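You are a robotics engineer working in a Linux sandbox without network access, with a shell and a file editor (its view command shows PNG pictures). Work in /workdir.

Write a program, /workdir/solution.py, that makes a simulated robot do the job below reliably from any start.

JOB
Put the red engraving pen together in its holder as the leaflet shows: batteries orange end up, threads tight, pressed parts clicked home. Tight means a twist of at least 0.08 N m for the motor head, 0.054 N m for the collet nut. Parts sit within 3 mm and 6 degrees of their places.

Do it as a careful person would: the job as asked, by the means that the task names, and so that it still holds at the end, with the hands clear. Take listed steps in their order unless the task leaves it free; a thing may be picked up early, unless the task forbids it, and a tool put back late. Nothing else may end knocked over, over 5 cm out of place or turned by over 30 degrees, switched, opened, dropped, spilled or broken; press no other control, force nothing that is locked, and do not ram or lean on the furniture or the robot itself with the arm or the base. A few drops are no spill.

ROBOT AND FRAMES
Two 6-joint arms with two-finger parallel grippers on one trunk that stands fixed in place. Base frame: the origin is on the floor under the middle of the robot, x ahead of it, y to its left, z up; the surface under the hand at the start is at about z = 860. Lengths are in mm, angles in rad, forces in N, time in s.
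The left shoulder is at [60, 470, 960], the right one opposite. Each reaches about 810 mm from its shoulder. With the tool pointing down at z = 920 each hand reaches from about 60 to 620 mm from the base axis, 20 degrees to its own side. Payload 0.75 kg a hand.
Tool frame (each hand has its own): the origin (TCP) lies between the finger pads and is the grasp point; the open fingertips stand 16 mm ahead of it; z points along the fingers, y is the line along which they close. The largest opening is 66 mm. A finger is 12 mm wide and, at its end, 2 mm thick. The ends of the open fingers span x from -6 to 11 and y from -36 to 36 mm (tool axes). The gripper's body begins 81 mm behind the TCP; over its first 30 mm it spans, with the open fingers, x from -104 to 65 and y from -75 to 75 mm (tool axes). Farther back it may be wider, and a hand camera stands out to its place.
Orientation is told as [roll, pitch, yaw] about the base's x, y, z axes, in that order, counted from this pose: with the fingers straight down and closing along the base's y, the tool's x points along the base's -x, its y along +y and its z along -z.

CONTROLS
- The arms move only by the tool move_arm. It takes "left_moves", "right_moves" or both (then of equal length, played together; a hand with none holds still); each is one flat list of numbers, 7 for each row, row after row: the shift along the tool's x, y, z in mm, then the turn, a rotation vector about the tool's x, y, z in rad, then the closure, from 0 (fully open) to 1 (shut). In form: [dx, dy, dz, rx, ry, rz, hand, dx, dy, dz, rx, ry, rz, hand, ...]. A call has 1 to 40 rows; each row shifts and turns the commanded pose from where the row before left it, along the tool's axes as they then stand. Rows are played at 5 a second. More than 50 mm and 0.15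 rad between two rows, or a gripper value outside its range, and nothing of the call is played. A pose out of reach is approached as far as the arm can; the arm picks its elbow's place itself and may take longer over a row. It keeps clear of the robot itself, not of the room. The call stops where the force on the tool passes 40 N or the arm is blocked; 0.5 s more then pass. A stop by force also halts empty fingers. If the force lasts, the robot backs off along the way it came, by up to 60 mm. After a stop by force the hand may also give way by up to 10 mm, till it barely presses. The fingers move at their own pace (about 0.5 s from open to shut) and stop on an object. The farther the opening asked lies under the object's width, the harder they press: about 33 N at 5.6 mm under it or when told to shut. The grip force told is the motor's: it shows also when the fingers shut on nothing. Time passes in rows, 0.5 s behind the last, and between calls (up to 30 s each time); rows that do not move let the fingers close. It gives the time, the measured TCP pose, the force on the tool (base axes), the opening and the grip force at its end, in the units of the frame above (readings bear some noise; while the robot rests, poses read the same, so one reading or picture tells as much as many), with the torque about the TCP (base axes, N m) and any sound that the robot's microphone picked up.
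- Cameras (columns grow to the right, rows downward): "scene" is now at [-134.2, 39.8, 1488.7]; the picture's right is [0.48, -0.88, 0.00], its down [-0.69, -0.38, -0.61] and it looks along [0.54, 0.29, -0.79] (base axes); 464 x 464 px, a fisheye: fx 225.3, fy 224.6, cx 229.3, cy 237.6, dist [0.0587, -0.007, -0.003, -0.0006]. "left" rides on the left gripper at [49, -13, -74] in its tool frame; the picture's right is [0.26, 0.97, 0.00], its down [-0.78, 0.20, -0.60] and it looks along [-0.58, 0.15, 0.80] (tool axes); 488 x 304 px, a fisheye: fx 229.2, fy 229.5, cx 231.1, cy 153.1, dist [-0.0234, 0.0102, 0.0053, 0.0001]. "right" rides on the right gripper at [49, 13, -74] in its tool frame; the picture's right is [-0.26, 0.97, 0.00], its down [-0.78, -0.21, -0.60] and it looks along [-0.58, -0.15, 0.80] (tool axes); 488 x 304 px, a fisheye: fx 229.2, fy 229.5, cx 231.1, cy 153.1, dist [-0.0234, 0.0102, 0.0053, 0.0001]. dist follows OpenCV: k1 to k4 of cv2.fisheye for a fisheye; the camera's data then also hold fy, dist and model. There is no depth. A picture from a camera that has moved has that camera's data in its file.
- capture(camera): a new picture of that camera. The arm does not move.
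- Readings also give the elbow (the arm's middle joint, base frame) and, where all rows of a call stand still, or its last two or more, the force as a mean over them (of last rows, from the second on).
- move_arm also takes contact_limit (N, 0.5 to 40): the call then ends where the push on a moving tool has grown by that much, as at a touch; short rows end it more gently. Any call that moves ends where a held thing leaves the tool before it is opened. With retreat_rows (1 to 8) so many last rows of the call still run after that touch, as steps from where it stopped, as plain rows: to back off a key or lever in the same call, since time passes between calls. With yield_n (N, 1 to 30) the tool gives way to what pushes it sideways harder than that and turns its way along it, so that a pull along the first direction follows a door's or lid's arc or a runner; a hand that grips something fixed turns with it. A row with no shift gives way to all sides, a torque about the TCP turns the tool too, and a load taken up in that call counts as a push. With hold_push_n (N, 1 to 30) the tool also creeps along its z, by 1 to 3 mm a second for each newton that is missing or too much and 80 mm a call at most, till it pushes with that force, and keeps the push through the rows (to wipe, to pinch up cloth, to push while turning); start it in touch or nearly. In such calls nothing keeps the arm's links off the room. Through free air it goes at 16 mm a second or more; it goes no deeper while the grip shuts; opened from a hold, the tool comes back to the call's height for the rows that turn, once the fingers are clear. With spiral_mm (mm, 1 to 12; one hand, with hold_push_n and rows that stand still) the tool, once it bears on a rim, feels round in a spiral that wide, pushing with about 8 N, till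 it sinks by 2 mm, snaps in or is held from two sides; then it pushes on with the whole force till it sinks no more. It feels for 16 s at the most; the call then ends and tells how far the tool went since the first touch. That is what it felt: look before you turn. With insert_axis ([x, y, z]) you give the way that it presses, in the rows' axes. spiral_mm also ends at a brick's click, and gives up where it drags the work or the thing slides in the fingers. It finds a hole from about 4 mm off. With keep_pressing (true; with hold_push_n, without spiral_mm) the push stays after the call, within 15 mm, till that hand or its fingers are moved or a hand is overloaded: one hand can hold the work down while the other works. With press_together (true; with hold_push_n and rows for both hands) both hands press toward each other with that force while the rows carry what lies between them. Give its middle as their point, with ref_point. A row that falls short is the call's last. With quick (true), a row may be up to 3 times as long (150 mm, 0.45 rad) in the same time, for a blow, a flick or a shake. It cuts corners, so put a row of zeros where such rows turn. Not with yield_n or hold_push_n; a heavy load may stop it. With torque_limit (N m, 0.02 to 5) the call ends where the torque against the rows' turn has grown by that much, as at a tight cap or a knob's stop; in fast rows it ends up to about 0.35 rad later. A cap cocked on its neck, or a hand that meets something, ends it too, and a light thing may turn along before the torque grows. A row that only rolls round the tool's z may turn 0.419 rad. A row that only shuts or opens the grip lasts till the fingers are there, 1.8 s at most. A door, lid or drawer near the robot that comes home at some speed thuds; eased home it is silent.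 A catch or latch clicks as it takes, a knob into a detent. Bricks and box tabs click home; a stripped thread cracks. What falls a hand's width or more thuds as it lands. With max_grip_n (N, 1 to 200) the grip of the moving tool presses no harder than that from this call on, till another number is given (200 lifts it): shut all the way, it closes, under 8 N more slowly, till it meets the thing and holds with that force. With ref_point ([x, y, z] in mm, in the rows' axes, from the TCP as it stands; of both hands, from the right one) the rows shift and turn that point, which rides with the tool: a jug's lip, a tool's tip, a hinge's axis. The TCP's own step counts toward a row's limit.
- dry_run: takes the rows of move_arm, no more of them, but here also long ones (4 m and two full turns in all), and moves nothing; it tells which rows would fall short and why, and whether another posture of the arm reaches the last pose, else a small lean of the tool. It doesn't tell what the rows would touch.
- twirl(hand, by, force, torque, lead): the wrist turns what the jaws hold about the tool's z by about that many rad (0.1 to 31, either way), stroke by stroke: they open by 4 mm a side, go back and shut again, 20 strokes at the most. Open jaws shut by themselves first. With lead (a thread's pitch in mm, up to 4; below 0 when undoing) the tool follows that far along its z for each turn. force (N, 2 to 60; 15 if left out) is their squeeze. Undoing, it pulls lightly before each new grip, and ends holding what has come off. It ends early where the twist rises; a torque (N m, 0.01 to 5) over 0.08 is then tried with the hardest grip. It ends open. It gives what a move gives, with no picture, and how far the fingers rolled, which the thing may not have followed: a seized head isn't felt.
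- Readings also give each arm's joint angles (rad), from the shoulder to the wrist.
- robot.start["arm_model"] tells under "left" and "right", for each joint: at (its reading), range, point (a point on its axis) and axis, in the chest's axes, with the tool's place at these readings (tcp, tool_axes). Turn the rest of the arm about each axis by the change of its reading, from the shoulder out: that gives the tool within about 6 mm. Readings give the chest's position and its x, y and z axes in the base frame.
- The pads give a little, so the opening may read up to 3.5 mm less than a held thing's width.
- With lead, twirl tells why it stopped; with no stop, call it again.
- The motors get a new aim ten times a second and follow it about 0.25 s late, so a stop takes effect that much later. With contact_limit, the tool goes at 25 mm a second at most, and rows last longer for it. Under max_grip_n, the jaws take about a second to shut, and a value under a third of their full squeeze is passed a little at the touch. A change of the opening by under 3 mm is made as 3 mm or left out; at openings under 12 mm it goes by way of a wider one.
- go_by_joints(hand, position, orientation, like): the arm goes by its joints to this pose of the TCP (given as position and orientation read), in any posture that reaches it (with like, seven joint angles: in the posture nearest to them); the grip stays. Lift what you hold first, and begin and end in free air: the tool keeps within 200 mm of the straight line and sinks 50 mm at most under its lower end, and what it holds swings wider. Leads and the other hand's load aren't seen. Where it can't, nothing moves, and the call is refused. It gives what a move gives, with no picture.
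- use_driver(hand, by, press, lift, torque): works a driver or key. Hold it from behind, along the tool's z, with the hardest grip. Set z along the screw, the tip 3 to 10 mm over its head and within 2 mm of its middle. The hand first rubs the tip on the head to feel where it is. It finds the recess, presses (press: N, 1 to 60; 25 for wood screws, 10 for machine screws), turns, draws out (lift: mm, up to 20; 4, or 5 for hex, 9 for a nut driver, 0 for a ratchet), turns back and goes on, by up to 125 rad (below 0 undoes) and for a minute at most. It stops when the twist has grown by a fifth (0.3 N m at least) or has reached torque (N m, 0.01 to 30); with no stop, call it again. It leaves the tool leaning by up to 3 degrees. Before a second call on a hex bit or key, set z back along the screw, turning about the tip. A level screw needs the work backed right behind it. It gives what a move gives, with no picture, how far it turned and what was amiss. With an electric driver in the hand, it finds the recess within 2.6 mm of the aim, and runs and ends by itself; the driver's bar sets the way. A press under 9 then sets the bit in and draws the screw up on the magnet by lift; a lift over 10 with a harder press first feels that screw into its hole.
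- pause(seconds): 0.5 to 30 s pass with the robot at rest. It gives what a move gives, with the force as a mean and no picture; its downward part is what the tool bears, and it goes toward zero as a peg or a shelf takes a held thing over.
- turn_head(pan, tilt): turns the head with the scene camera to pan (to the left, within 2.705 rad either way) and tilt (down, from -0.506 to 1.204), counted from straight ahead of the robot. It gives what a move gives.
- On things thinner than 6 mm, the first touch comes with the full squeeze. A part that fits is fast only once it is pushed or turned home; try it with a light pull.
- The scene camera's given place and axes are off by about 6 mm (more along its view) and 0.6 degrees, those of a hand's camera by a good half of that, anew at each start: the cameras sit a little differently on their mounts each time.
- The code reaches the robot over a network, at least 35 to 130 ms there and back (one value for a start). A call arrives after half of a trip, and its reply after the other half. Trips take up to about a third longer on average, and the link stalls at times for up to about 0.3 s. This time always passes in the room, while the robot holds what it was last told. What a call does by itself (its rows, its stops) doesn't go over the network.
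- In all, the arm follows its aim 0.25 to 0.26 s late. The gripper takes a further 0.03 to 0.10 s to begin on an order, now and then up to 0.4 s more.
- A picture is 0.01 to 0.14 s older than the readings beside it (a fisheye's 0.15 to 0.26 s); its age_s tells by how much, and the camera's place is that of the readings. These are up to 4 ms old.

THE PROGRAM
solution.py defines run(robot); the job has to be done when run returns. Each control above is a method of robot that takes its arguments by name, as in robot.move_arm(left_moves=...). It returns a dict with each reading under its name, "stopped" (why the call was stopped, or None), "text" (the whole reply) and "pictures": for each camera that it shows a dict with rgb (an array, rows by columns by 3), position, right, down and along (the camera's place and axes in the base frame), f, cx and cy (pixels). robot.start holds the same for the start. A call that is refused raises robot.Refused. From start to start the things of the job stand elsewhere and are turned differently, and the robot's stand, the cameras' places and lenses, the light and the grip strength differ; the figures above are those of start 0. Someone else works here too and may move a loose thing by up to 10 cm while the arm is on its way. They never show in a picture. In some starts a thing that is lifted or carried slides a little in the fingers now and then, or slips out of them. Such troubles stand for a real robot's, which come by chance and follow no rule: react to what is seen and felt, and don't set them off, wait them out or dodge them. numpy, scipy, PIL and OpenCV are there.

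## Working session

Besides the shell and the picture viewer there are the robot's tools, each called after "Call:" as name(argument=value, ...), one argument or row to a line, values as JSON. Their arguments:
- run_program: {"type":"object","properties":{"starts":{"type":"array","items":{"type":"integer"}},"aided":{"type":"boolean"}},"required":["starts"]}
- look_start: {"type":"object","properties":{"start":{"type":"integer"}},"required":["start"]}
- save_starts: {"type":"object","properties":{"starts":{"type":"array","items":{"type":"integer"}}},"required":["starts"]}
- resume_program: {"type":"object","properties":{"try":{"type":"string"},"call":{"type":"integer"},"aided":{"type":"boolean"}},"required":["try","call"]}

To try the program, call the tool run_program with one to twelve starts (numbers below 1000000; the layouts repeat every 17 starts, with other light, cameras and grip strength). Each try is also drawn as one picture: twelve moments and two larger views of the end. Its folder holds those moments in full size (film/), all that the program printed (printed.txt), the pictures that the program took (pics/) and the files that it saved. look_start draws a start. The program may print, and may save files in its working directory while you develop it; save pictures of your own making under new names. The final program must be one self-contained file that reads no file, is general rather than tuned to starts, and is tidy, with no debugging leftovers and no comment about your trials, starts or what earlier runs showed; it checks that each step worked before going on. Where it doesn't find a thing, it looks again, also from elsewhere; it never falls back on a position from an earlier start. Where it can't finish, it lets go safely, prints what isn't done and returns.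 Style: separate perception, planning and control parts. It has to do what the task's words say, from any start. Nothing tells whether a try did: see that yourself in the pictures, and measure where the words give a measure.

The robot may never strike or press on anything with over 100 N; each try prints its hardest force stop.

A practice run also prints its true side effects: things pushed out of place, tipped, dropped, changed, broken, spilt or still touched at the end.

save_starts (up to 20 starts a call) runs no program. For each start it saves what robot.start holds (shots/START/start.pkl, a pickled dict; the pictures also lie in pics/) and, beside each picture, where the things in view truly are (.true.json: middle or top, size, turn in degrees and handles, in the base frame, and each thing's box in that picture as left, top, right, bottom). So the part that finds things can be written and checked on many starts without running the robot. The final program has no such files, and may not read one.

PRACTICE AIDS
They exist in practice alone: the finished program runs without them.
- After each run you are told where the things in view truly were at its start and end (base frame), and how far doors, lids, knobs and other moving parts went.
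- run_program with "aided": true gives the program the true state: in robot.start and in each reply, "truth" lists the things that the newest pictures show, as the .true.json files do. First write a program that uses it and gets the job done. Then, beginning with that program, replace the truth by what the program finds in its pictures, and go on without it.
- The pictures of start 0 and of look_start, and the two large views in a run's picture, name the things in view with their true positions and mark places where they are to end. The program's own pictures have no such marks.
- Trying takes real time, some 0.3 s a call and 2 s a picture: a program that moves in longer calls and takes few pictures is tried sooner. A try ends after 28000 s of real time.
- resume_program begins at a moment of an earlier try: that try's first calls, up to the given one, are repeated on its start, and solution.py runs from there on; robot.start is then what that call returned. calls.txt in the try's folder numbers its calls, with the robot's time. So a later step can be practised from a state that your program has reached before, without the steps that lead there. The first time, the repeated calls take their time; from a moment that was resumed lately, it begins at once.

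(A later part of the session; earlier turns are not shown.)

```bash
cd /workdir && cat dev/c_see.py
```

```text
# ======================================================================================================
# Perception
# ======================================================================================================

def camera_pose(data):
    axes = np.array([data['right'], data['down'], data['along']]).T
    return pose(data['position'], Rotation.from_matrix(axes).as_matrix())


def spread(shift, turn):
    """Covariance of a twist from standard deviations in mm and degrees."""
    return np.diag(np.r_[np.ones(3) * shift, np.ones(3) * turn * DEG] ** 2)


def spread_about(frame, shift, turn):
    """The same for a twist along the axes of a frame and about its origin, as seen by what the frame lies in."""
    M = lever(-frame[:3, 3]) @ both(frame[:3, :3])
    return M @ spread(shift, turn) @ M.T


class Picture:
    """A fisheye picture.  The camera sits at `mount` on `base`, which is known within `doubt`.

    `arm` is the arm that bears the camera, and `blockers` are the other hand's solids with their poses.
    """
    RIM = 246

    def __init__(self, data, base, mount, doubt, arm=None, blockers=()):
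        self.focal, self.centre = np.array([data['f'], data['fy']]), np.array([data['cx'], data['cy']])
        self.dist = np.array(data['dist'])
        self.rgb = np.asarray(data['rgb'])
        self.image = cv2.GaussianBlur(self.rgb.astype('f4'), (0, 0), .7)
        self.base, self.mount, self.doubt, self.arm = base, mount, doubt, arm
        self.width, self.blockers = arm.width if arm else None, blockers
        self.tensors, self.wood = {}, None

    @property
    def camera(self):
        return self.base @ self.mount

    @property
    def eye(self):
        return self.camera[:3, 3]

    def stretch(self, angle):
        return 1 + np.polyval(np.r_[self.dist[::-1], 0], angle * angle)

    def project(self, points):
        p = apply(inverse(self.camera), points)
        off_axis = norm(p[..., :2]) + 1e-9
        angle = np.arctan2(off_axis, p[..., 2]).clip(0, 1.6)
        return self.centre + self.focal * p[..., :2] * (angle * self.stretch(angle) / off_axis)[..., None]

    def ray(self, pixels):
        p = (pixels - self.centre) / self.focal
        angle = radius = norm(p)
        for _ in range(8):
            angle = radius / self.stretch(angle)
        return np.concatenate([unit(p) * np.sin(angle)[..., None], np.cos(angle)[..., None]], -1) @ self.camera[:3, :3].T

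    def inside(self, pixels):
        return ((pixels > 3).all(-1) & (pixels < np.array(self.rgb.shape[1::-1]) - 4).all(-1)
                & (norm(pixels - self.centre) < self.RIM))

    def sees(self, points, bodies, hands=True):
        """Which points are in the picture, and hidden neither by the bodies nor by the hands."""
        solids = [(shape, body.pose, -.3) for body in bodies for shape in body.shapes]
        if hands and self.arm:
            solids += [(shape, T, .6) for shape, T in self.arm.gripper.solids(self.base, self.width, False)]
            solids += [(shape, T, 1.5) for shape, T in self.blockers]
        seen = self.inside(self.project(points))
        for shape, T, grow in solids:
            back = inverse(T)
            seen[seen] = ~shape.hides(apply(back, points[seen]), apply(back, self.eye), grow)
        return seen

    def trace(self, points, tangents):
        """Pixels of points on edges, the edges' normals there, and which of them are of use."""
        pixels = self.project(points)
        along = self.project(points + .1 * tangents) - pixels
        usable = self.inside(pixels) & (norm(along) * norm(points - self.eye) > .025 * self.focal[0])
        return pixels, unit(along)[..., ::-1] * [1, -1], usable

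    def sample(self, pixels, image=None):
        image = self.image if image is None else image
        flat = pixels.reshape(-1, 2).astype('f4')
        grid = np.pad(flat, ((0, 1000 - len(flat) % 1000), (0, 0))).reshape(-1, 1000, 2)
        values = cv2.remap(image, grid, None, cv2.INTER_LINEAR, borderMode=cv2.BORDER_REPLICATE)
        return values.reshape(-1, *image.shape[2:])[:len(flat)].reshape(*pixels.shape[:-1], *image.shape[2:])

    def paleness(self, pixels):
        """1 where the picture is white or light grey, -1 where it is coloured, 0 where it is dark."""
        colours = self.sample(pixels)
        low, high = colours.min(-1), colours.max(-1)
        return (high > .5 * np.quantile(self.image, .9)) * ((low > .65 * high) * 1. - (low < .5 * high))

    def has_shade(self, points, shade):
        """Whether the points look more like that shade than like the board or the table."""
        log = np.log((self.sample(self.project(points)) + 10) / (self.wood + 10))
        shades = np.stack([log[..., 1], log[..., 0] - log[..., 1], log[..., 2] - log[..., 1]], -1)
        wanted, *grounds = (norm((shades - other) / (.25, .1, .15)) for other in (shade, WOOD, YELLOW))
        return wanted < np.min(grounds, 0).clip(None, 3)

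    def tensor(self, blur):
        """The direction of the edge at each pixel, near full strength for all but faint edges."""
        if blur not in self.tensors:
            gx, gy = cv2.Sobel(self.image, cv2.CV_32F, 1, 0) / 8, cv2.Sobel(self.image, cv2.CV_32F, 0, 1) / 8
            tensor = np.dstack([(gx * gx).sum(2), (gx * gy).sum(2), (gy * gy).sum(2)])
            tensor /= (np.sqrt(tensor[..., 0] + tensor[..., 2]) + 4)[..., None] ** 2
            self.tensors[blur] = cv2.GaussianBlur(tensor, (0, 0), blur)
        return self.tensors[blur]

    def agreement(self, pixels, normals, blur):
        """Near 1 where the picture has an edge with that normal, near 0 or below elsewhere."""
        a, b = normals[..., 0], normals[..., 1]
        weights = np.stack([a * a - b * b / 2, 3 * a * b, b * b - a * a / 2], -1)
        return (self.sample(pixels, self.tensor(blur)) * weights).sum(-1)

    def find_edges(self, pixels, normals, reach):
        """How far along each normal the likeliest edge lies, and its contrast."""
        steps = np.arange(-reach - 1.5, reach + 1.6, .5)
        lines = pixels[:, None] + steps[:, None] * normals[:, None]
        sideways = (normals[:, ::-1] * [1, -1])[:, None]
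        profile = sum(self.sample(lines + k * sideways) for k in (-1, 0, 1)) / 3
        slope = norm(profile[:, 2:] - profile[:, :-2])
        before, here, after = slope[:, :-2], slope[:, 1:-1], slope[:, 2:]
        merit = ((here >= before) & (here > after)) * np.sqrt(here) * np.exp(-(steps[2:-2] / reach) ** 2)
        best = np.arange(len(pixels)), merit.argmax(1)
        fine = .25 * (before - after)[best] / (before - 2 * here + after)[best].clip(None, -1e-6)
        found = merit[best] > 0
        return np.where(found, steps[2:-2][best[1]] + fine, 0), here[best] * found

    def sensitivity(self, points, pixels, normals):
        """How many pixels each point moves along its normal for a mm along each axis."""
        return np.stack([((self.project(points + 1e-3 * e) - pixels) * normals).sum(1) for e in np.eye(3)], 1) * 1e3


class Calibration:
    """A Kalman filter for how a hand's true pose differs from what its motors tell.

    The state holds the joints' offsets, the sag of three joints, a twist of the arm's foot about the
    middle of the work, and a small twist of the hand that takes up what is left and wanders as it moves.
    """
    PRIOR = np.r_[[.04] * 6, [.012] * 3, 13, 10, 3, .004, .004, .03, 1.5, 1.5, 1.5, .005, .005, .005]
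    WANDER = spread(.9, .25)
    PIVOT = np.array([400., 0., TABLE_Z])

    def __init__(self, linkage):
        self.linkage, self.state, self.last_seen = linkage, np.zeros(len(self.PRIOR)), None
        self.cov = np.diag(self.PRIOR ** 2)

    def loads(self, q):
        T, points, axes = self.linkage.chain(q)
        return np.diag(-np.cross(axes, T[:3, 3] - 100 * T[:3, 2] - points)[:, 2] / 300)[:, [1, 2, 4]]

    def offsets(self, q):
        return self.state[:6] + self.loads(q) @ self.state[6:9]

    def frames(self):
        return nudged(np.eye(4), self.state[9:15], self.PIVOT), nudged(np.eye(4), self.state[15:])

    def true(self, q, read=None):
        """The true pose at motor angles q.  `read` is the pose that the motors tell, if finer than q."""
        foot, hand = self.frames()
        finer = np.eye(4) if read is None else inverse(self.linkage.forward(q)) @ read
        return foot @ self.linkage.forward(q + self.offsets(q)) @ finer @ hand

    def joints(self, q):
        """Where the joints truly are."""
        return apply(self.frames()[0], self.linkage.chain(q + self.offsets(q))[1])

    def motors(self, T, near=np.zeros(6)):
        """The motor angles that truly give the pose, or None."""
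        foot, hand = self.frames()
        q = self.linkage.solve(inverse(foot) @ T @ inverse(hand), near)
        return None if q is None else q - self.offsets(q)

    def jacobian(self, q):
        T, joints = self.true(q), self.linkage.jacobian(q + self.offsets(q))
        return np.hstack([joints, joints @ self.loads(q), lever(T[:3, 3] - self.PIVOT), both(T[:3, :3])])

    def doubt(self, q):
        """The covariance of the true pose, for a picture taken now."""
        moved = 1. if self.last_seen is None else min(1., .05 + 8 * np.abs(q - self.last_seen).max())
        self.cov[15:, 15:] += self.WANDER * moved
        self.last_seen = q
        J = self.jacobian(q)
        return J @ self.cov @ J.T

    def learn(self, q, correction, left):
        """Takes in that a picture moved the pose at q by this twist and left this covariance."""
        J = self.jacobian(q)
        before = J @ self.cov @ J.T
        gain = self.cov @ J.T @ np.linalg.inv(before)
        self.state = self.state + gain @ correction
        self.cov = self.cov - gain @ (before - left) @ gain.T


class Outline:
    """The edge points of all things, or of the wanted ones, that one picture should show."""

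    def __init__(self, picture, bodies, wanted=None, hands=True):
        eye, rows = picture.eye, []
        for body in wanted or bodies:
            T = body.pose
            rows += [(apply(T, points), tangents @ T[:3, :3].T, np.full(len(points), trust), np.full(len(points), body))
                     for shape in body.shapes for points, tangents, trust in shape.edges(apply(inverse(T), eye))]
        points, tangents, trust, owner = (np.concatenate(column) for column in zip(*rows))
        pixels, normals, seen = picture.trace(points, tangents)
        seen &= picture.sees(points, bodies, hands)
        crowding = (norm(picture.project(points + 2.5 * tangents) - pixels) / 3).clip(0, 1)
        self.points, self.tangents, self.trust, self.owner, self.pixels, self.normals = (
            column[seen] for column in (points, tangents, trust * crowding, owner, pixels, normals))


def robust_weights(offsets, contrast, reach):
    return (contrast > 2) * (contrast / 10).clip(0, 1) / (1 + (offsets / (.3 * reach)) ** 2) / .6 ** 2


class Eyes:
    """Fits the models of the things to pictures."""
    NEAR, FAR = (3, 2, 1.5, 1.5), (7, 5, 4, 3, 2, 1.5, 1.5)
    DRAWS = np.random.default_rng(0).normal(size=(600, 6)) * np.linspace(0, 2, 600)[:, None]

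    def __init__(self, bodies):
        self.bodies = bodies

    def outline(self, picture, wanted=None):
        return Outline(picture, self.bodies, wanted)

    def score(self, pictures, wanted):
        """How well the pictures show these bodies where they are thought to be, and how much of them."""
        total = weight = 0
        for picture in pictures:
            seen = self.outline(picture, wanted)
            offsets, contrast = picture.find_edges(seen.pixels, seen.normals, 2)
            match = picture.agreement(seen.pixels, seen.normals, .5) * np.exp(-offsets ** 2) * (contrast > 2)
            total, weight = total + match @ seen.trust, weight + seen.trust.sum()
        return total / (weight + 1e-6), weight

    def fit(self, pictures, loose=(), reaches=NEAR, priors=None):
        """Moves the cameras and the loose bodies until the models' edges lie on those of the pictures.

        `loose` pairs each body with the covariance of its pose in its own frame; `priors` are the poses
        about which the covariances hold.  Returns the covariance of each camera and body after the fit.
        """
        movers = list(pictures) + [body for body, _ in loose]
        priors = priors or {}
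        homes = [priors.get(m, m.base if isinstance(m, Picture) else m.place) for m in movers]
        size = 6 * len(movers)
        for reach in reaches:
            H, b = np.zeros((size, size)), np.zeros(size)
            frames = [m.base if isinstance(m, Picture) else m.pose for m in movers]
            for picture in pictures:
                seen = self.outline(picture)
                offsets, contrast = picture.find_edges(seen.pixels, seen.normals, reach)
                pull = picture.sensitivity(seen.points, seen.pixels, seen.normals)
                J = np.hstack([np.hstack([pull, np.cross(seen.points - T[:3, 3], pull)])
                               * (self.carried(seen.owner, m) - (m is picture))[:, None] for m, T in zip(movers, frames)])
                weighted = J.T * seen.trust * robust_weights(offsets, contrast, reach)
                H, b = H + weighted @ J, b + weighted @ offsets
            for k, (mover, T, home) in enumerate(zip(movers, frames, homes)):
                if k < len(pictures):
                    cov = mover.doubt
                else:
                    home = T @ inverse(mover.place) @ home
                    cov = both(home[:3, :3]) @ loose[k - len(pictures)][1] @ both(home[:3, :3]).T
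                block, information = slice(6 * k, 6 * k + 6), np.linalg.inv(cov)
                H[block, block] += information
                b[block] += information @ twist_between(T, home)
            steps = np.linalg.solve(H, b).reshape(-1, 6)
            for body, T, step in list(zip(movers, frames, steps))[len(pictures):]:
                body.place = body.place @ inverse(T) @ nudged(T, step)
            for picture, step in zip(pictures, steps):
                self.move_camera(picture, nudged(picture.base, step))
        cov = np.linalg.inv(H)
        return {mover: cov[6 * k:6 * k + 6, 6 * k:6 * k + 6] for k, mover in enumerate(movers)}

    def carried(self, owners, mover):
        """1 for each edge point that moves with this body, or with the hand of this picture."""
        carrier = mover.arm if isinstance(mover, Picture) else mover
        riders = {body for body in self.bodies if carrier is not None and body.rides_on(carrier)}
        return np.array([owner in riders for owner in owners], float)

    @staticmethod
    def move_camera(picture, base):
        picture.base = base
        if picture.arm and picture.arm.latest is picture:
            picture.arm.pose = base

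    def aim_camera(self, picture, span, rolls=(0,), tries=1):
        """Finds the camera's pose when it may be off by up to `span` pixels.  Returns score and covariance."""
        prior, options = picture.base, []
        seen = self.outline(picture, [body for body in self.bodies if not body.rides_on(picture.arm)])
        if len(seen.points) < 30:
            return 0., picture.doubt
        keep = slice(None, None, len(seen.points) // 200 + 1)
        middle = np.average(seen.pixels, 0, seen.trust)
        shifts = np.array(list(itertools.product(np.arange(-span, span + 1, 2.), repeat=2)))
        for roll in rolls:
            R = rot_z(roll * DEG)[:2, :2]
            pixels = middle + (seen.pixels[keep] - middle) @ R.T + shifts[:, None]
            scores = picture.agreement(pixels, seen.normals[keep] @ R.T, 2.) @ seen.trust[keep]
            sight = picture.ray(middle)
            turn = swing(picture.ray(middle + shifts[scores.argmax()]), sight) - sight * roll * DEG
            options.append((scores.max(), nudged(prior, np.r_[0, 0, 0, turn], picture.eye)))
        results = []
        for _, start in sorted(options, key=lambda option: -option[0])[:tries]:
            self.move_camera(picture, start)
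            cov = self.fit([picture], reaches=self.FAR, priors={picture: prior})[picture]
            results.append((self.score([picture], None)[0], picture.base, cov))
        score, base, cov = max(results, key=lambda result: result[0])
        self.move_camera(picture, base)
        return score, cov

    def search(self, pictures, body, cov, blur=1.2):
        """Moves the body to the pose that suits the pictures best, among poses spread as the covariance says."""
        twists = self.DRAWS @ np.linalg.cholesky(cov).T
        T = body.pose
        moves = np.array([T @ nudged(np.eye(4), twist) for twist in twists]) @ inverse(T)
        scores = -.1 * (self.DRAWS ** 2).sum(1)
        for picture in pictures:
            seen = self.outline(picture, [other for other in self.bodies if other.rides_on(body)])
            turns = moves[:, :3, :3].transpose(0, 2, 1)
            pixels, normals, usable = picture.trace(seen.points @ turns + moves[:, None, :3, 3], seen.tangents @ turns)
            scores += (picture.agreement(pixels, normals, blur) * usable) @ seen.trust
        body.place = body.place @ nudged(np.eye(4), twists[scores.argmax()])

    def scan(self, pictures, wanted, attitudes, spots, cell, blur=1.2):
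        """Tries the first of the wanted bodies, which bears the rest, in each attitude at each spot.

        Returns the best score and pose for each cell of spots, the best cell first.
        """
        cells, found = np.unique((spots - spots.min(0, initial=1e4)) // cell, axis=0, return_inverse=True)[1].ravel(), []
        others = [body for body in self.bodies if body not in wanted]
        for here in (spots[cells == k] for k in set(cells)):
            middle, options = here.mean(0), []
            useful = sorted((picture for picture in pictures if picture.sees(here + 8 * UP, others).mean() > .5),
                            key=lambda picture: norm(picture.eye - middle))[:3]
            shifts = [picture.project(here) - picture.project(middle) for picture in useful]
            for attitude in attitudes if useful else ():
                wanted[0].put(shifted(attitude, middle), None)
                outlines = [Outline(picture, wanted, hands=False) for picture in useful]
                scores = sum(picture.agreement(seen.pixels + shift[:, None], seen.normals, blur) @ seen.trust
                             for picture, seen, shift in zip(useful, outlines, shifts))
                scores = scores / (sum(seen.trust.sum() for seen in outlines) + 5)
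                options.append((scores.max(), shifted(attitude, here[scores.argmax()])))
            found += sorted(options, key=lambda option: -option[0])[:1]
        return sorted(found, key=lambda option: -option[0])


class Finder:
    """Finds a part that stands or lies somewhere on the board or the table."""

    def __init__(self, eyes, board):
        self.eyes, self.board = eyes, board

    def balance(self, picture):
        """Takes the board's colour in the picture as the measure for shades."""
        points = apply(self.board.pose, level_grid((0, 0, BOARD_TOP + .5), 80, 170, 10))
        seen = picture.sees(points, self.eyes.bodies)
        picture.wood = np.median(picture.sample(picture.project(points[seen] if seen.any() else points)), 0)

    def grounded(self, spots):
        """The spots, set on whatever flat top lies there."""
        heights = np.full(len(spots), TABLE_Z)
        for body in self.eyes.bodies:
            local = apply(inverse(body.pose), spots)[:, :2]
            for box in body.shapes[:2] if not isinstance(body, Part) else ():
                over = ((local > box.low[:2]) & (local < box.high[:2])).all(1)
                heights[over] = heights[over].clip(body.point(box.high[2])[2])
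        return np.c_[spots[:, :2], heights]

    def likeness(self, views, part, middles, axis):
        """How much more the views show the part's shades on it than around it, were its middle at these points."""
        total = count = 0
        for picture, seen in views:
            aside, on, around = unit(np.cross(axis, picture.eye - middles))[:, None], [], []
            for height, shade in part.shades.items():
                centres = (middles + axis * (height - part.length / 2))[:, None]
                on.append(picture.has_shade(centres + aside * part.radius * [[-.4], [0], [.4]], shade))
                around.append(picture.has_shade(centres + aside * (part.radius + 5) * [[-1], [1]], shade))
            ends = middles[:, None] + np.outer((-1, 1), axis) * (part.length / 2 + part.radius + 4)
            around.append(picture.has_shade(ends, part.shade))
            total = total + seen * (np.hstack(on).mean(1) - 1.5 * np.hstack(around).mean(1))
            count = count + seen
        return total / (count + .7)

    def views(self, pictures, part, middles):
        others = [body for body in self.eyes.bodies if body is not part]
        return [(picture, picture.sees(middles, others)) for picture in pictures]

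    def candidates(self, pictures, part, spots):
        """The few poses at these spots that suit the part's shades best."""
        others, found = [body for body in self.eyes.bodies if body is not part], []
        for height, attitudes in part.stances():
            middles = spots + UP * height
            views = self.views(pictures, part, middles)
            votes = sum(seen * (picture.has_shade(middles, part.shade) - .5) for picture, seen in views)
            keep = (votes > 0) & (np.min([body.distance(middles) for body in others], 0) > .4 * min(height, part.radius))
            views = [(picture, seen[keep]) for picture, seen in views]
            scores = np.max([self.likeness(views, part, middles[keep], T[:3, 2]) for T in attitudes[::2]], 0)
            likely = spots[keep][scores > scores.max(initial=.6) - .4]
            found += [(self.merit(pictures, part, T, edges), T) for edges, T in self.eyes.scan(pictures, [part], attitudes, likely, 20)]
        return [T for _, T in sorted(found, key=lambda option: -option[0])[:5]]

    def merit(self, pictures, part, T, edges):
        middle = apply(T, [UP * part.length / 2])
        return (edges + .1) * self.likeness(self.views(pictures, part, middle), part, middle, T[:3, 2])[0]

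    @staticmethod
    def doubt(part):
        return spread_about(pose(UP * part.length / 2, part.pose[:3, :3].T), (2, 2, 1.5), (3, 3, 8))

    def find(self, pictures, part, spots):
        """Puts the part where the pictures show it best, among these spots.  Returns how well they do."""
        for picture in pictures:
            self.balance(picture)
        results = [(0., part.pose)]
        for start in self.candidates(pictures, part, self.grounded(spots)):
            part.put(start, None)
            views = self.views(pictures, part, part.point(part.length / 2)[None])
            useful = sorted((picture for picture, seen in views if seen[0]), key=lambda picture: norm(picture.eye - start[:3, 3]))[:4]
            self.eyes.search(useful, part, self.doubt(part))
            self.eyes.fit(useful, [(part, self.doubt(part))], Eyes.NEAR, {part: start})
            results.append((self.merit(pictures, part, part.pose, self.eyes.score(useful, [part])[0]), part.pose))
            print('(%.2f %.2f)' % (self.eyes.score(useful, [part])[0], results[-1][0]), end='')
        score, part.place = max(results, key=lambda result: result[0])
        return score


def locate_camera_on_hand(pictures, given):
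    """The camera's true pose in the tool frame, from the outlines of the open fingers.

    The pictures' bases are set to the tool frame for this.  Returns the pose and the share of edges found.
    """
    rows = [(apply(jaw, start + np.subtract(end, start) * ((np.arange(n) + 1) / (n + 1))[:, None]),
             np.tile(jaw[:3, :3] @ unit(np.subtract(end, start)), (n, 1)), np.full(n, least))
            for jaw in Gripper.jaws(pictures[0].width) for start, end, n, least in Gripper.OUTLINE]
    points, tangents, least = (np.concatenate(column) for column in zip(*rows))
    bases = [picture.base for picture in pictures]
    shifts = np.array(list(itertools.product(np.arange(-11, 11.1), np.arange(-7, 7.1), np.arange(-13, 13.1))))
    scores = 0
    for picture in pictures:
        picture.base, picture.mount = np.eye(4), given
        pixels, normals, usable = picture.trace(points - shifts[:, None], tangents)
        scores = scores + (picture.agreement(pixels, normals, 1.5) * usable).sum(1)
    mount, information = shifted(given, shifts[scores.argmax()]), np.linalg.inv(spread(5, .25))
    for reach in Eyes.FAR[2:]:
        H, b, found = information.copy(), information @ twist_between(mount, given), []
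        for picture in pictures:
            picture.mount = mount
            pixels, normals, usable = picture.trace(points, tangents)
            offsets, contrast = picture.find_edges(pixels, normals, reach)
            pull = picture.sensitivity(points, pixels, normals)
            J = -np.hstack([pull, np.cross(points - mount[:3, 3], pull)])
            weighted = J.T * usable * (contrast > least) / (1 + (offsets / (.25 * reach)) ** 2) / .5 ** 2 / len(pictures)
            H, b = H + weighted @ J, b + weighted @ offsets
            found.append(((contrast > least) & (np.abs(offsets) < .7))[usable & (least > 2)].mean())
        mount = nudged(mount, np.linalg.solve(H, b))
    for picture, base in zip(pictures, bases):
        picture.base, picture.mount = base, mount
    return mount, np.mean(found)



def level_grid(centre, half_x, half_y, pitch):
    """Spots on a level rectangle."""
    x, y = np.meshgrid(np.arange(-half_x, half_x + .1, pitch), np.arange(-half_y, half_y + .1, pitch))
    return np.c_[x.ravel(), y.ravel(), 0 * x.ravel()] + centre


def settle_on_table(picture, bodies, candidates):
    """Fits the first of the bodies from each candidate pose and leaves it at the best.  Returns the score there."""
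    eyes, results = Eyes(bodies), [(0., bodies[0].place)]
    for _, bodies[0].place in candidates[:5]:
        eyes.fit([picture], [(bodies[0], spread((10, 10, .01), (.01, .01, 5)))], (2, 1.5, 1.5))
        results.append((eyes.score([picture], None)[0], bodies[0].place))
    score, bodies[0].place = max(results, key=lambda result: result[0])
    return score


def find_board(picture, board, holder):
    """Finds the parts board in a picture from the head, by its edges around the dark holder."""
    spots = level_grid((430, 0, TABLE_Z), 230, 350, 4)
    ring = np.array([rot_z(a)[:, 0] for a in np.arange(12) * np.pi / 6])
    inner, outer = (picture.sample(picture.project(spots[:, None] + ring * r + UP * 20)).max(-1) for r in (28, 72))
    spots = spots[np.median(inner, 1) < .6 * np.quantile(outer, .3, axis=1)]
    attitudes = [pose(R=rot_z(yaw * DEG)) @ pose(-holder.place[:3, 3] * [1, 1, 0]) for yaw in range(-180, 180, 5)]
    candidates = Eyes([]).scan([picture], [board, holder], attitudes, spots, 80, 1.)
    return settle_on_table(picture, [board, holder], candidates)


def find_leaflet(picture, leaflet):
    """Finds the leaflet, which faces the robot: a white printed sheet with the coloured table before and beside it."""
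    spots = level_grid((430, 0, TABLE_Z), 230, 700, 5)
    foot, top = LEAFLET[0].corners[[0, 2]] * [1, 0, 1]
    sheet = np.vstack([level_grid(point, 0, 180, 60) for point in np.linspace(foot, top, 12)[1::2]])
    table = np.vstack([level_grid(foot - (15, 0, 0), 0, 180, 60), level_grid(foot + (15, 230, 0), 15, 0, 15)])
    sheet, table = (picture.project(spots[:, None] + points) for points in (sheet, table))
    printed = picture.sample(sheet, picture.tensor(3.))[..., ::2].sum(-1) > .15
    merit = (printed * picture.paleness(sheet).clip(0) + 2 * picture.paleness(sheet).clip(None, 0)).mean(1)
    merit -= .5 * picture.paleness(table).mean(1)
    attitudes = [pose(R=rot_z(yaw * DEG)) for yaw in np.arange(-30, 31, 2.5)]
    candidates = Eyes([]).scan([picture], [leaflet], attitudes, spots[merit >= merit.max() - .25], 30, 1.)
    return settle_on_table(picture, [leaflet], candidates)
```

```bash
cd /workdir && cat dev/d_plan.py dev/e_ctrl.py
```

```text
# ======================================================================================================
# Planning
# ======================================================================================================

GRIP_POINT = np.array([3., 0., 13.])


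def hand_at(point, R):
    """The tool pose with these axes that has the point between its fingertips."""
    return pose(point - R @ GRIP_POINT, R)


class Planner:
    """Finds postures and paths that are in reach and keep clear of the things and of the other arm."""
    LINK_RADIUS = 42.
    TRAVEL_MARGIN = 16.

    def __init__(self, bodies, obstacles, arms):
        self.bodies, self.obstacles, self.arms = bodies, obstacles, arms

    def other(self, arm):
        return next(other for other in self.arms if other is not arm)

    @staticmethod
    def link_points(arm, q):
        shoulder, _, elbow, wrist = arm.calibration.joints(q)[:4]
        return np.vstack([np.linspace(shoulder, elbow, 8)[3:], np.linspace(elbow, wrist, 11)[1:]])

    def clearance(self, arm, q, width, touching=(), other=True):
        """The least gap around the arm at q, less an allowance for the parts that are not placed as finely.

        The fingers and what they hold may touch the bodies in `touching`.  `other` is True for the other
        arm as it stands, a list of its postures with its width, or False.
        """
        T = arm.calibration.true(q)
        fine = [apply(T, arm.gripper.fingers_skin(width))]
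        fine += [apply(T @ body.place, body.skin) for body in self.bodies if body.carrier is arm and body not in touching]
        fine, frame, links = np.vstack(fine), apply(T, arm.gripper.frame_skin), self.link_points(arm, q)
        points = np.vstack([fine, frame, links])
        allowance = np.r_[np.zeros(len(fine)), np.full(len(frame), 4), np.full(len(links), self.LINK_RADIUS)]
        gap = (points[:, 2] - allowance).min() - TABLE_Z
        for body in self.bodies + self.obstacles:
            if body.carrier not in self.arms:
                first = len(fine) * (body in touching)
                local = apply(inverse(body.pose), points[first:])
                extra = 5 * (body in self.obstacles)
                gap = min([gap] + [(shape.distance(local) - allowance[first:]).min() - extra for shape in body.shapes])
        partner = self.other(arm)
        for q_other, width_other in [(partner.q, partner.width)] if other is True else other or ():
            T_other = partner.calibration.true(q_other)
            gap = min(gap, (norm(points[:, None] - self.link_points(partner, q_other)).min(1) - allowance).min()
                      - self.LINK_RADIUS - 5)
            if norm(T_other[:3, 3] - T[:3, 3]) < 500:
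                solids = partner.gripper.solids(T_other, width_other)
                solids += [(shape, T_other @ body.place) for body in self.bodies if body.carrier is partner for shape in body.shapes]
                gap = min([gap] + [(shape.distance(apply(inverse(F), points)) - allowance).min() - 12 for shape, F in solids])
        return gap

    @staticmethod
    def posture(arm, T, near=np.zeros(6), slack=4.):
        """Motor angles for a pose that leave the arm some reach to spare, or None."""
        q = arm.calibration.motors(T, near)
        return None if q is None or arm.linkage.slack(arm.linkage.forward(q)) < slack else q

    @staticmethod
    def strain(arm, q):
        """How awkward a posture is for fine moves: stretched out, or with the wrist straight or twisted."""
        slack = arm.linkage.slack(arm.linkage.forward(q))
        return 12 / slack + 4 * max(0, .45 - abs(q[4])) + .25 * q[3] ** 2 + max(0, abs(q[5]) - 2.6) * 3

    def leg_is_clear(self, arm, start, end, margin):
        reach = np.abs(end - start) @ [600, 550, 450, 180, 230, 110] + 1e-6
        done = 0.
        while done < 1:
            gap = self.clearance(arm, start + (end - start) * done, arm.width)
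            if gap < margin:
                return False
            done += max(gap - margin, 10) / reach
        return True

    def detours(self, arm, q):
        """Postures above this one and drawn back from it."""
        T = arm.calibration.true(q)
        back = unit((arm.linkage.shoulder - T[:3, 3]) * [1, 1, 0])
        shifts = [UP * rise + away for rise in (0, 40, 90, 160, 240) for away in (0, 70 * back, 160 * back, np.array([-110, 0, 0]))]
        found = [self.posture(arm, shifted(T, shift), q) for shift in shifts[1:]]
        return [via for via in found if via is not None and self.clearance(arm, via, arm.width) > self.TRAVEL_MARGIN]

    def route(self, arm, goal):
        """Postures to go through on the way to the goal, the goal last."""
        start, checked = arm.q, {}
        leaving, arriving = (min(self.TRAVEL_MARGIN, self.clearance(arm, q, arm.width) - 2) for q in (start, goal))
        if arriving < 0:
            raise Trouble(f'the {arm.side} arm has no room where it is to go')
        if self.leg_is_clear(arm, start, goal, max(min(leaving, arriving), 8)):
            return [goal]

        def clear(a, b):
            if (id(a), id(b)) not in checked:
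                margin = min(leaving if a is start else self.TRAVEL_MARGIN, arriving if b is goal else self.TRAVEL_MARGIN)
                checked[id(a), id(b)] = self.leg_is_clear(arm, a, b, margin)
            return checked[id(a), id(b)]

        first, last = self.detours(arm, start), self.detours(arm, goal)
        paths = [[start, via, goal] for via in first + last] + [[start, a, b, goal] for a in first for b in last]
        paths.sort(key=lambda path: norm(np.diff(path, axis=0) * [1, 1, .8, .3, .4, .2]).sum() + .1 * len(path))
        for path in paths:
            if clear(*path[:2]) and clear(*path[-2:]) and clear(*path[1:3]):
                return path[1:]
        raise Trouble(f'the {arm.side} arm has no clear way')

    @staticmethod
    def cheapest(options, gap_of, wanted, least, complaint):
        """Of (cost, choice) pairs the best, where each mm by which the gap falls short of `wanted` costs too."""
        best, lowest = None, np.inf
        for cost, choice in sorted(options, key=lambda option: option[0]):
            if cost >= lowest:
                break
            gap = gap_of(choice)
            cost += 2 * max(0, 1 - (gap - least) / (wanted - least)) ** 2
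            if gap >= least and cost < lowest:
                best, lowest = choice, cost
        if best is None:
            raise Trouble(complaint)
        return best

    def viewpoint(self, arm, target, azimuth, tilt, distance, other=True, sights=()):
        """A posture from which the hand's camera has the target in the middle, as nearly as asked as there is room.

        The other hand must not hide the `sights`.
        """
        options = []
        for turn, lean, away in itertools.product(range(-70, 71, 10), range(5, 66, 10), (165, 190, 220, 260, 300)):
            R = leaning(azimuth + turn * DEG, lean * DEG)
            q = self.posture(arm, pose(target - R @ (arm.mount[:3, 3] + arm.mount[:3, 2] * away), R))
            if q is not None:
                options.append((abs(turn) / 50 + abs(lean - tilt) / 60 + 2 * abs(np.log(away / distance))
                                + .2 * self.strain(arm, q), q))
        partner = self.other(arm)

        def gap_of(q):
            eye = apply(arm.calibration.true(q), arm.mount[:3, 3])
            q_other, width = (partner.q, partner.width) if other is True else other[0] if other else (None, None)
            for shape, T in partner.gripper.solids(partner.calibration.true(q_other), width) if len(sights) else ():
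                if shape.hides(apply(inverse(T), sights), apply(inverse(T), eye), 1.).any():
                    return -1
            return self.clearance(arm, q, 66, other=other)

        return self.cheapest(options, gap_of, 25, 12, f'the {arm.side} hand has nowhere to look from')

    def grasp(self, part, poses, height, tilts, opening, seat, spins, turns):
        """The best way to take a part that has one of these (equal) poses and bring it upright to the seat.

        Returns the arm, the part's pose, the tool's pose in the part's frame and the azimuth at the seat.
        """
        options = []
        for arm, flipped, (rank, tilt) in itertools.product(self.arms, (0, 1), enumerate(tilts)):
            held = hand_at(UP * height, leaning(0, tilt * DEG) @ rot_z(np.pi * flipped))
            toward, places = heading(seat[:3, 3] - arm.linkage.shoulder), []
            for turn in turns:
                q = self.posture(arm, seat @ pose(R=rot_z(turn)) @ held, slack=25)
                if q is not None:
                    places.append((self.strain(arm, q) + abs(wrap(turn - toward)), turn))
            for T, spin in itertools.product(poses, spins) if places else ():
                grip = pose(R=rot_z(spin)) @ held
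                q = self.posture(arm, T @ grip, slack=10)
                slant = abs((T @ grip)[2, 1])
                if q is not None and slant < .45 and (T @ grip)[2, 2] < -.3:
                    cost = min(places)[0] + self.strain(arm, q) + .15 * rank + .6 * flipped + 3 * slant
                    options.append((cost, (arm, T, grip, min(places)[1], q)))

        def gap_of(choice):
            arm, T, grip, _, q = choice
            above = self.posture(arm, shifted(T @ grip, UP * 40), q)
            return -1 if above is None else min(self.clearance(arm, at, opening, [part], other=False) for at in (q, above))

        cost, best = self.cheapest(options, gap_of, 6, -1)
        return best and best[:4]

    def parking(self, arm):
        """A posture that leaves the work to the other arm."""
        options = []
        for waist, radius, height in itertools.product((15, 30, 45, 60, 75), (230, 300), (1080, 1140, 1200)):
            R = leaning(arm.linkage.mirror * waist * DEG, 15 * DEG)
            point = arm.linkage.shoulder * [1, 1, 0] + rot_z(arm.linkage.mirror * waist * DEG) @ [radius, 0, height]
            q = self.posture(arm, pose(point, R))
            if q is not None:
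                options.append((abs(waist - 45) / 60 + (height - 1080) / 200 + (radius - 230) / 300, q))
        return self.cheapest(options, lambda q: self.clearance(arm, q, 66, other=False), 45, 15,
                             f'the {arm.side} arm has nowhere to wait')


# ======================================================================================================
# Control
# ======================================================================================================

class Rig:
    """The robot: makes the calls and keeps both arms' readings up to date."""

    def __init__(self, robot):
        self.robot, self.text, self.stopped = robot, '', None
        self.arms = [Arm(self, side, robot.start) for side in ('left', 'right')]

    def other(self, arm):
        return self.arms[arm is self.arms[0]]

    def call(self, name, **arguments):
        try:
            reply = getattr(self.robot, name)(**arguments)
        except self.robot.Refused as refusal:
            raise Trouble(f'{name} was refused: {refusal}') from None
        if 'left_position' in reply:
            self.text, self.stopped = reply['text'], reply['stopped']
            for arm in self.arms:
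                arm.note(reply)
        return reply


class Arm:
    """One arm.  `pose` is the true pose of its tool, `aim` the pose that its motors were last told.

    The joints are soft and stick, so the aim has to lead the wanted pose; `lead` is that twist.
    """
    STIFFNESS = np.array([290., 290., 295., 110., 110., 110.]) * 1e3
    SAG = np.array([.0117, .007, .014])
    FRICTION = np.array([.003, .0085, .0075, .004, .0035, .004])
    FULL_WIDTH = 66.

    def __init__(self, rig, side, start):
        model = start['arm_model'][side]
        self.rig, self.side, self.latest = rig, side, None
        self.linkage = Linkage(side, np.add(model['point'][1], np.round(start['chest position'])))
        self.calibration = Calibration(self.linkage)
        given = camera_pose(start['pictures'][side])
        self.mount = self.given_mount = inverse(self.linkage.forward(self.linkage.from_reading(model['at']))) @ given
        self.gripper = Gripper(self.mount)
        self.note(start)
        self.aim, self.closure = None, 0.

    def note(self, reply):
        self.q = self.linkage.from_reading(reply[f'{self.side}_joint angles'])
        R = Rotation.from_euler('xyz', reply[f'{self.side}_orientation']).as_matrix() @ FINGERS_DOWN
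        self.read = pose(reply[f'{self.side}_position'], R)
        self.pose = self.calibration.true(self.q, self.read)
        self.width = reply[f'{self.side}_grip_width']
        self.force, self.torque = np.array(reply[f'{self.side}_contact_force']), np.array(reply[f'{self.side}_torque'])

    def picture(self, data=None):
        data = data or self.rig.call('capture', camera=self.side)['pictures'][self.side]
        self.read = camera_pose(data) @ inverse(self.given_mount)
        self.pose = self.calibration.true(self.q, self.read)
        other = self.rig.other(self)
        self.latest = Picture(data, self.pose, self.mount, self.calibration.doubt(self.q), self,
                              other.gripper.solids(other.pose, other.width))
        return self.latest

    def learn(self, cov):
        """Takes the fitted pose of the latest picture into the calibration."""
        correction = twist_between(self.calibration.true(self.q, self.read), self.latest.base)
        self.calibration.learn(self.q, correction, cov)
        self.pose = self.calibration.true(self.q, self.read)

    def swing_to(self, q):
        """Goes by the joints to these motor angles, leading them by what the arm's weight takes away."""
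        told = q - self.calibration.loads(q) @ self.SAG
        aim = self.linkage.forward(told)
        self.rig.call('go_by_joints', hand=self.side, position=aim[:3, 3].tolist(),
                      orientation=Rotation.from_matrix(aim[:3, :3] @ FINGERS_DOWN).as_euler('xyz').tolist(),
                      like=self.linkage.to_reading(told).tolist())
        self.aim = aim

    def travel_to(self, q, splits=2):
        """The same, in shorter legs where the robot refuses a long one."""
        try:
            self.swing_to(q)
        except Trouble:
            if not splits:
                raise
            self.travel_to((self.q + q) / 2, splits - 1)
            self.travel_to(q, splits - 1)

    def play(self, aims, still=0, **options):
        """Sends the motors through these aims, one a row."""
        rows = []
        for aim in aims:
            twist = twist_between(self.aim, aim)
            parts = int(max(norm(twist[:3]) / 45, norm(twist[3:]) / .14)) + 1
            for _ in range(parts):
                rows += [*twist.reshape(2, 3).dot(self.aim[:3, :3]).ravel() / parts, self.closure]
                self.aim = nudged(self.aim, twist / parts)
        rows += [0, 0, 0, 0, 0, 0, self.closure] * still
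        self.rig.call('move_arm', **{f'{self.side}_moves': [float(x) for x in rows]}, **options)
        if self.rig.stopped:
            self.aim = None
            raise Trouble(f'the {self.side} arm was stopped: {self.rig.stopped}')

    def move(self, twist, step=10., **options):
        """Shifts and turns the aim by a twist, at most `step` a row."""
        if self.aim is None:
            self.swing_to(self.q)
        twist = np.r_[twist, np.zeros(6 - len(twist))]
        if self.linkage.slack(nudged(self.aim, twist)) < .5:
            raise Trouble(f'a pose is out of the {self.side} arm\'s reach')
        rows = min(40, int(max(norm(twist[:3]) / step, norm(twist[3:]) / .08)) + 1)
        self.play([nudged(self.aim, twist * (i + 1) / rows) for i in range(rows)], **options)

    def leading(self, q, sense, push=0.):
        """The aim that holds the motors at q while each joint is about to move in the given sense.

        With `push`, the fingertips also press straight down with that force.
        """
        loads, J = self.calibration.loads(q), self.linkage.jacobian(q)
        friction = self.FRICTION * np.r_[1, abs(loads[1, 0]), 1, 1, 1, 1]
        rise = (lever(self.linkage.forward(q)[:3, :3] @ GRIP_POINT) @ J)[2]
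        return self.linkage.forward(q - loads @ self.SAG + friction * sense - push * rise / self.STIFFNESS)

    def follow(self, poses, still=0, **options):
        """Moves the tool through these poses, one a row, leading each joint by its friction."""
        if self.aim is None:
            self.swing_to(self.q)
        path = [self.motors(T) for T in [self.pose] + poses]
        steps = np.diff(path, axis=0)
        senses = np.tanh(8 * steps / (norm(steps)[:, None] + 1e-6))
        self.play([self.leading(path[0], .7 * senses[0])] + [self.leading(q, sense) for q, sense in zip(path[1:], senses)], still, **options)

    def motors(self, T):
        q = self.calibration.motors(T, self.q)
        if q is None:
            raise Trouble(f'a pose is out of the {self.side} arm\'s reach')
        return q

    def press(self, T, push, still=2):
        """Holds the tool toward a pose while it presses down."""
        q = self.motors(T)
        down = self.motors(shifted(T, -UP)) - q
        self.move(twist_between(self.aim, self.leading(q, np.tanh(8 * down / norm(down)), push)), 4., still=still)

    def glide(self, T, step=6., **options):
        """Moves the tool straight to a pose."""
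        twist = twist_between(self.pose, T)
        rows = min(36, int(max(norm(twist[:3]) / step, norm(twist[3:]) / .06)) + 1)
        self.follow([nudged(self.pose, twist * (i + 1) / rows) for i in range(rows)], **options)

    def relax(self):
        """Takes all push out of the joints without moving them."""
        twist = twist_between(self.aim, self.leading(self.calibration.motors(self.pose, self.q), 0))
        self.move(twist, 15.)

    def miss(self, T, point):
        """How far the tool's own point lies from where the pose would have it."""
        return apply(T, point) - apply(self.pose, point)

    def outward(self):
        return unit((self.pose[:3, 3] - self.linkage.shoulder) * [1, 1, 0])

    def align(self, T, point, within=.4, swing=5., tries=8, log=False):
        """Brings the tool's own point down to the pose's.  Returns the sideways miss.

        The joints stick and jump in small moves, so each try takes a run-up, always from the same side.
        """
        aside, bias = np.cross(UP, self.outward()) * swing, np.zeros(6)
        for i in range(tries):
            miss, turn = self.miss(T, point), twist_between(self.pose, T)[3:]
            if log: print('      align', REC.n, miss, turn / DEG)
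            ease = 1 + i / tries
            if norm(miss[:2]) < within * ease and -2.5 < miss[2] < 1.5 and norm(turn) < .8 * DEG * ease:
                break
            if i:
                bias += np.r_[miss, turn] * max(.35, .8 / i ** .5)
            goal = nudged(T, bias, apply(T, point))
            self.follow([shifted(goal, aside * a + UP * h) for a, h in
                         ((.5, 9), (1, 15), (.5, 12), (0, 9), (0, 6), (0, 3), (0, 0))], 1)
        return norm(self.miss(T, point)[:2])

    def sink(self, T, point, pace=3., stall=5., log=False):
        """Lowers the tool's own point to the pose's, till it is there or bears on something.  Returns the height left."""
        lowest, idle = np.inf, 0.
        while True:
            miss, outward = self.miss(T, point), self.outward()
            if log: print('      sink', REC.n, miss, self.force)
            if -miss[2] < lowest - .7:
                lowest, idle = -miss[2], 0.
            if miss[2] > -.7 or idle >= stall:
                return -miss[2]
            down = np.clip(-miss[2] * .8, 1.5, pace)
            self.move(outward * np.clip(miss @ outward * .5, -.15 * down, .15 * down) * (not idle) - UP * down, 1.6)
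            idle += down

    def search_hole(self, force, spiral):
        """Lets the robot feel for a hole under the tool and push into it."""
        lag = self.aim[:3, 3] - self.read[:3, 3]
        self.play([], 2, hold_push_n=force, spiral_mm=spiral, insert_axis=(-self.pose[2, :3]).tolist())
        self.aim[:3, 3] = self.read[:3, 3] + lag

    def set_width(self, width, force=None):
        """Opens or shuts the fingers, and waits until they are there."""
        if self.aim is None:
            self.swing_to(self.q)
        self.closure = float(np.clip(1 - width / self.FULL_WIDTH, 0, 1))
        self.play([], 1, **({} if force is None else {'max_grip_n': force}))
```

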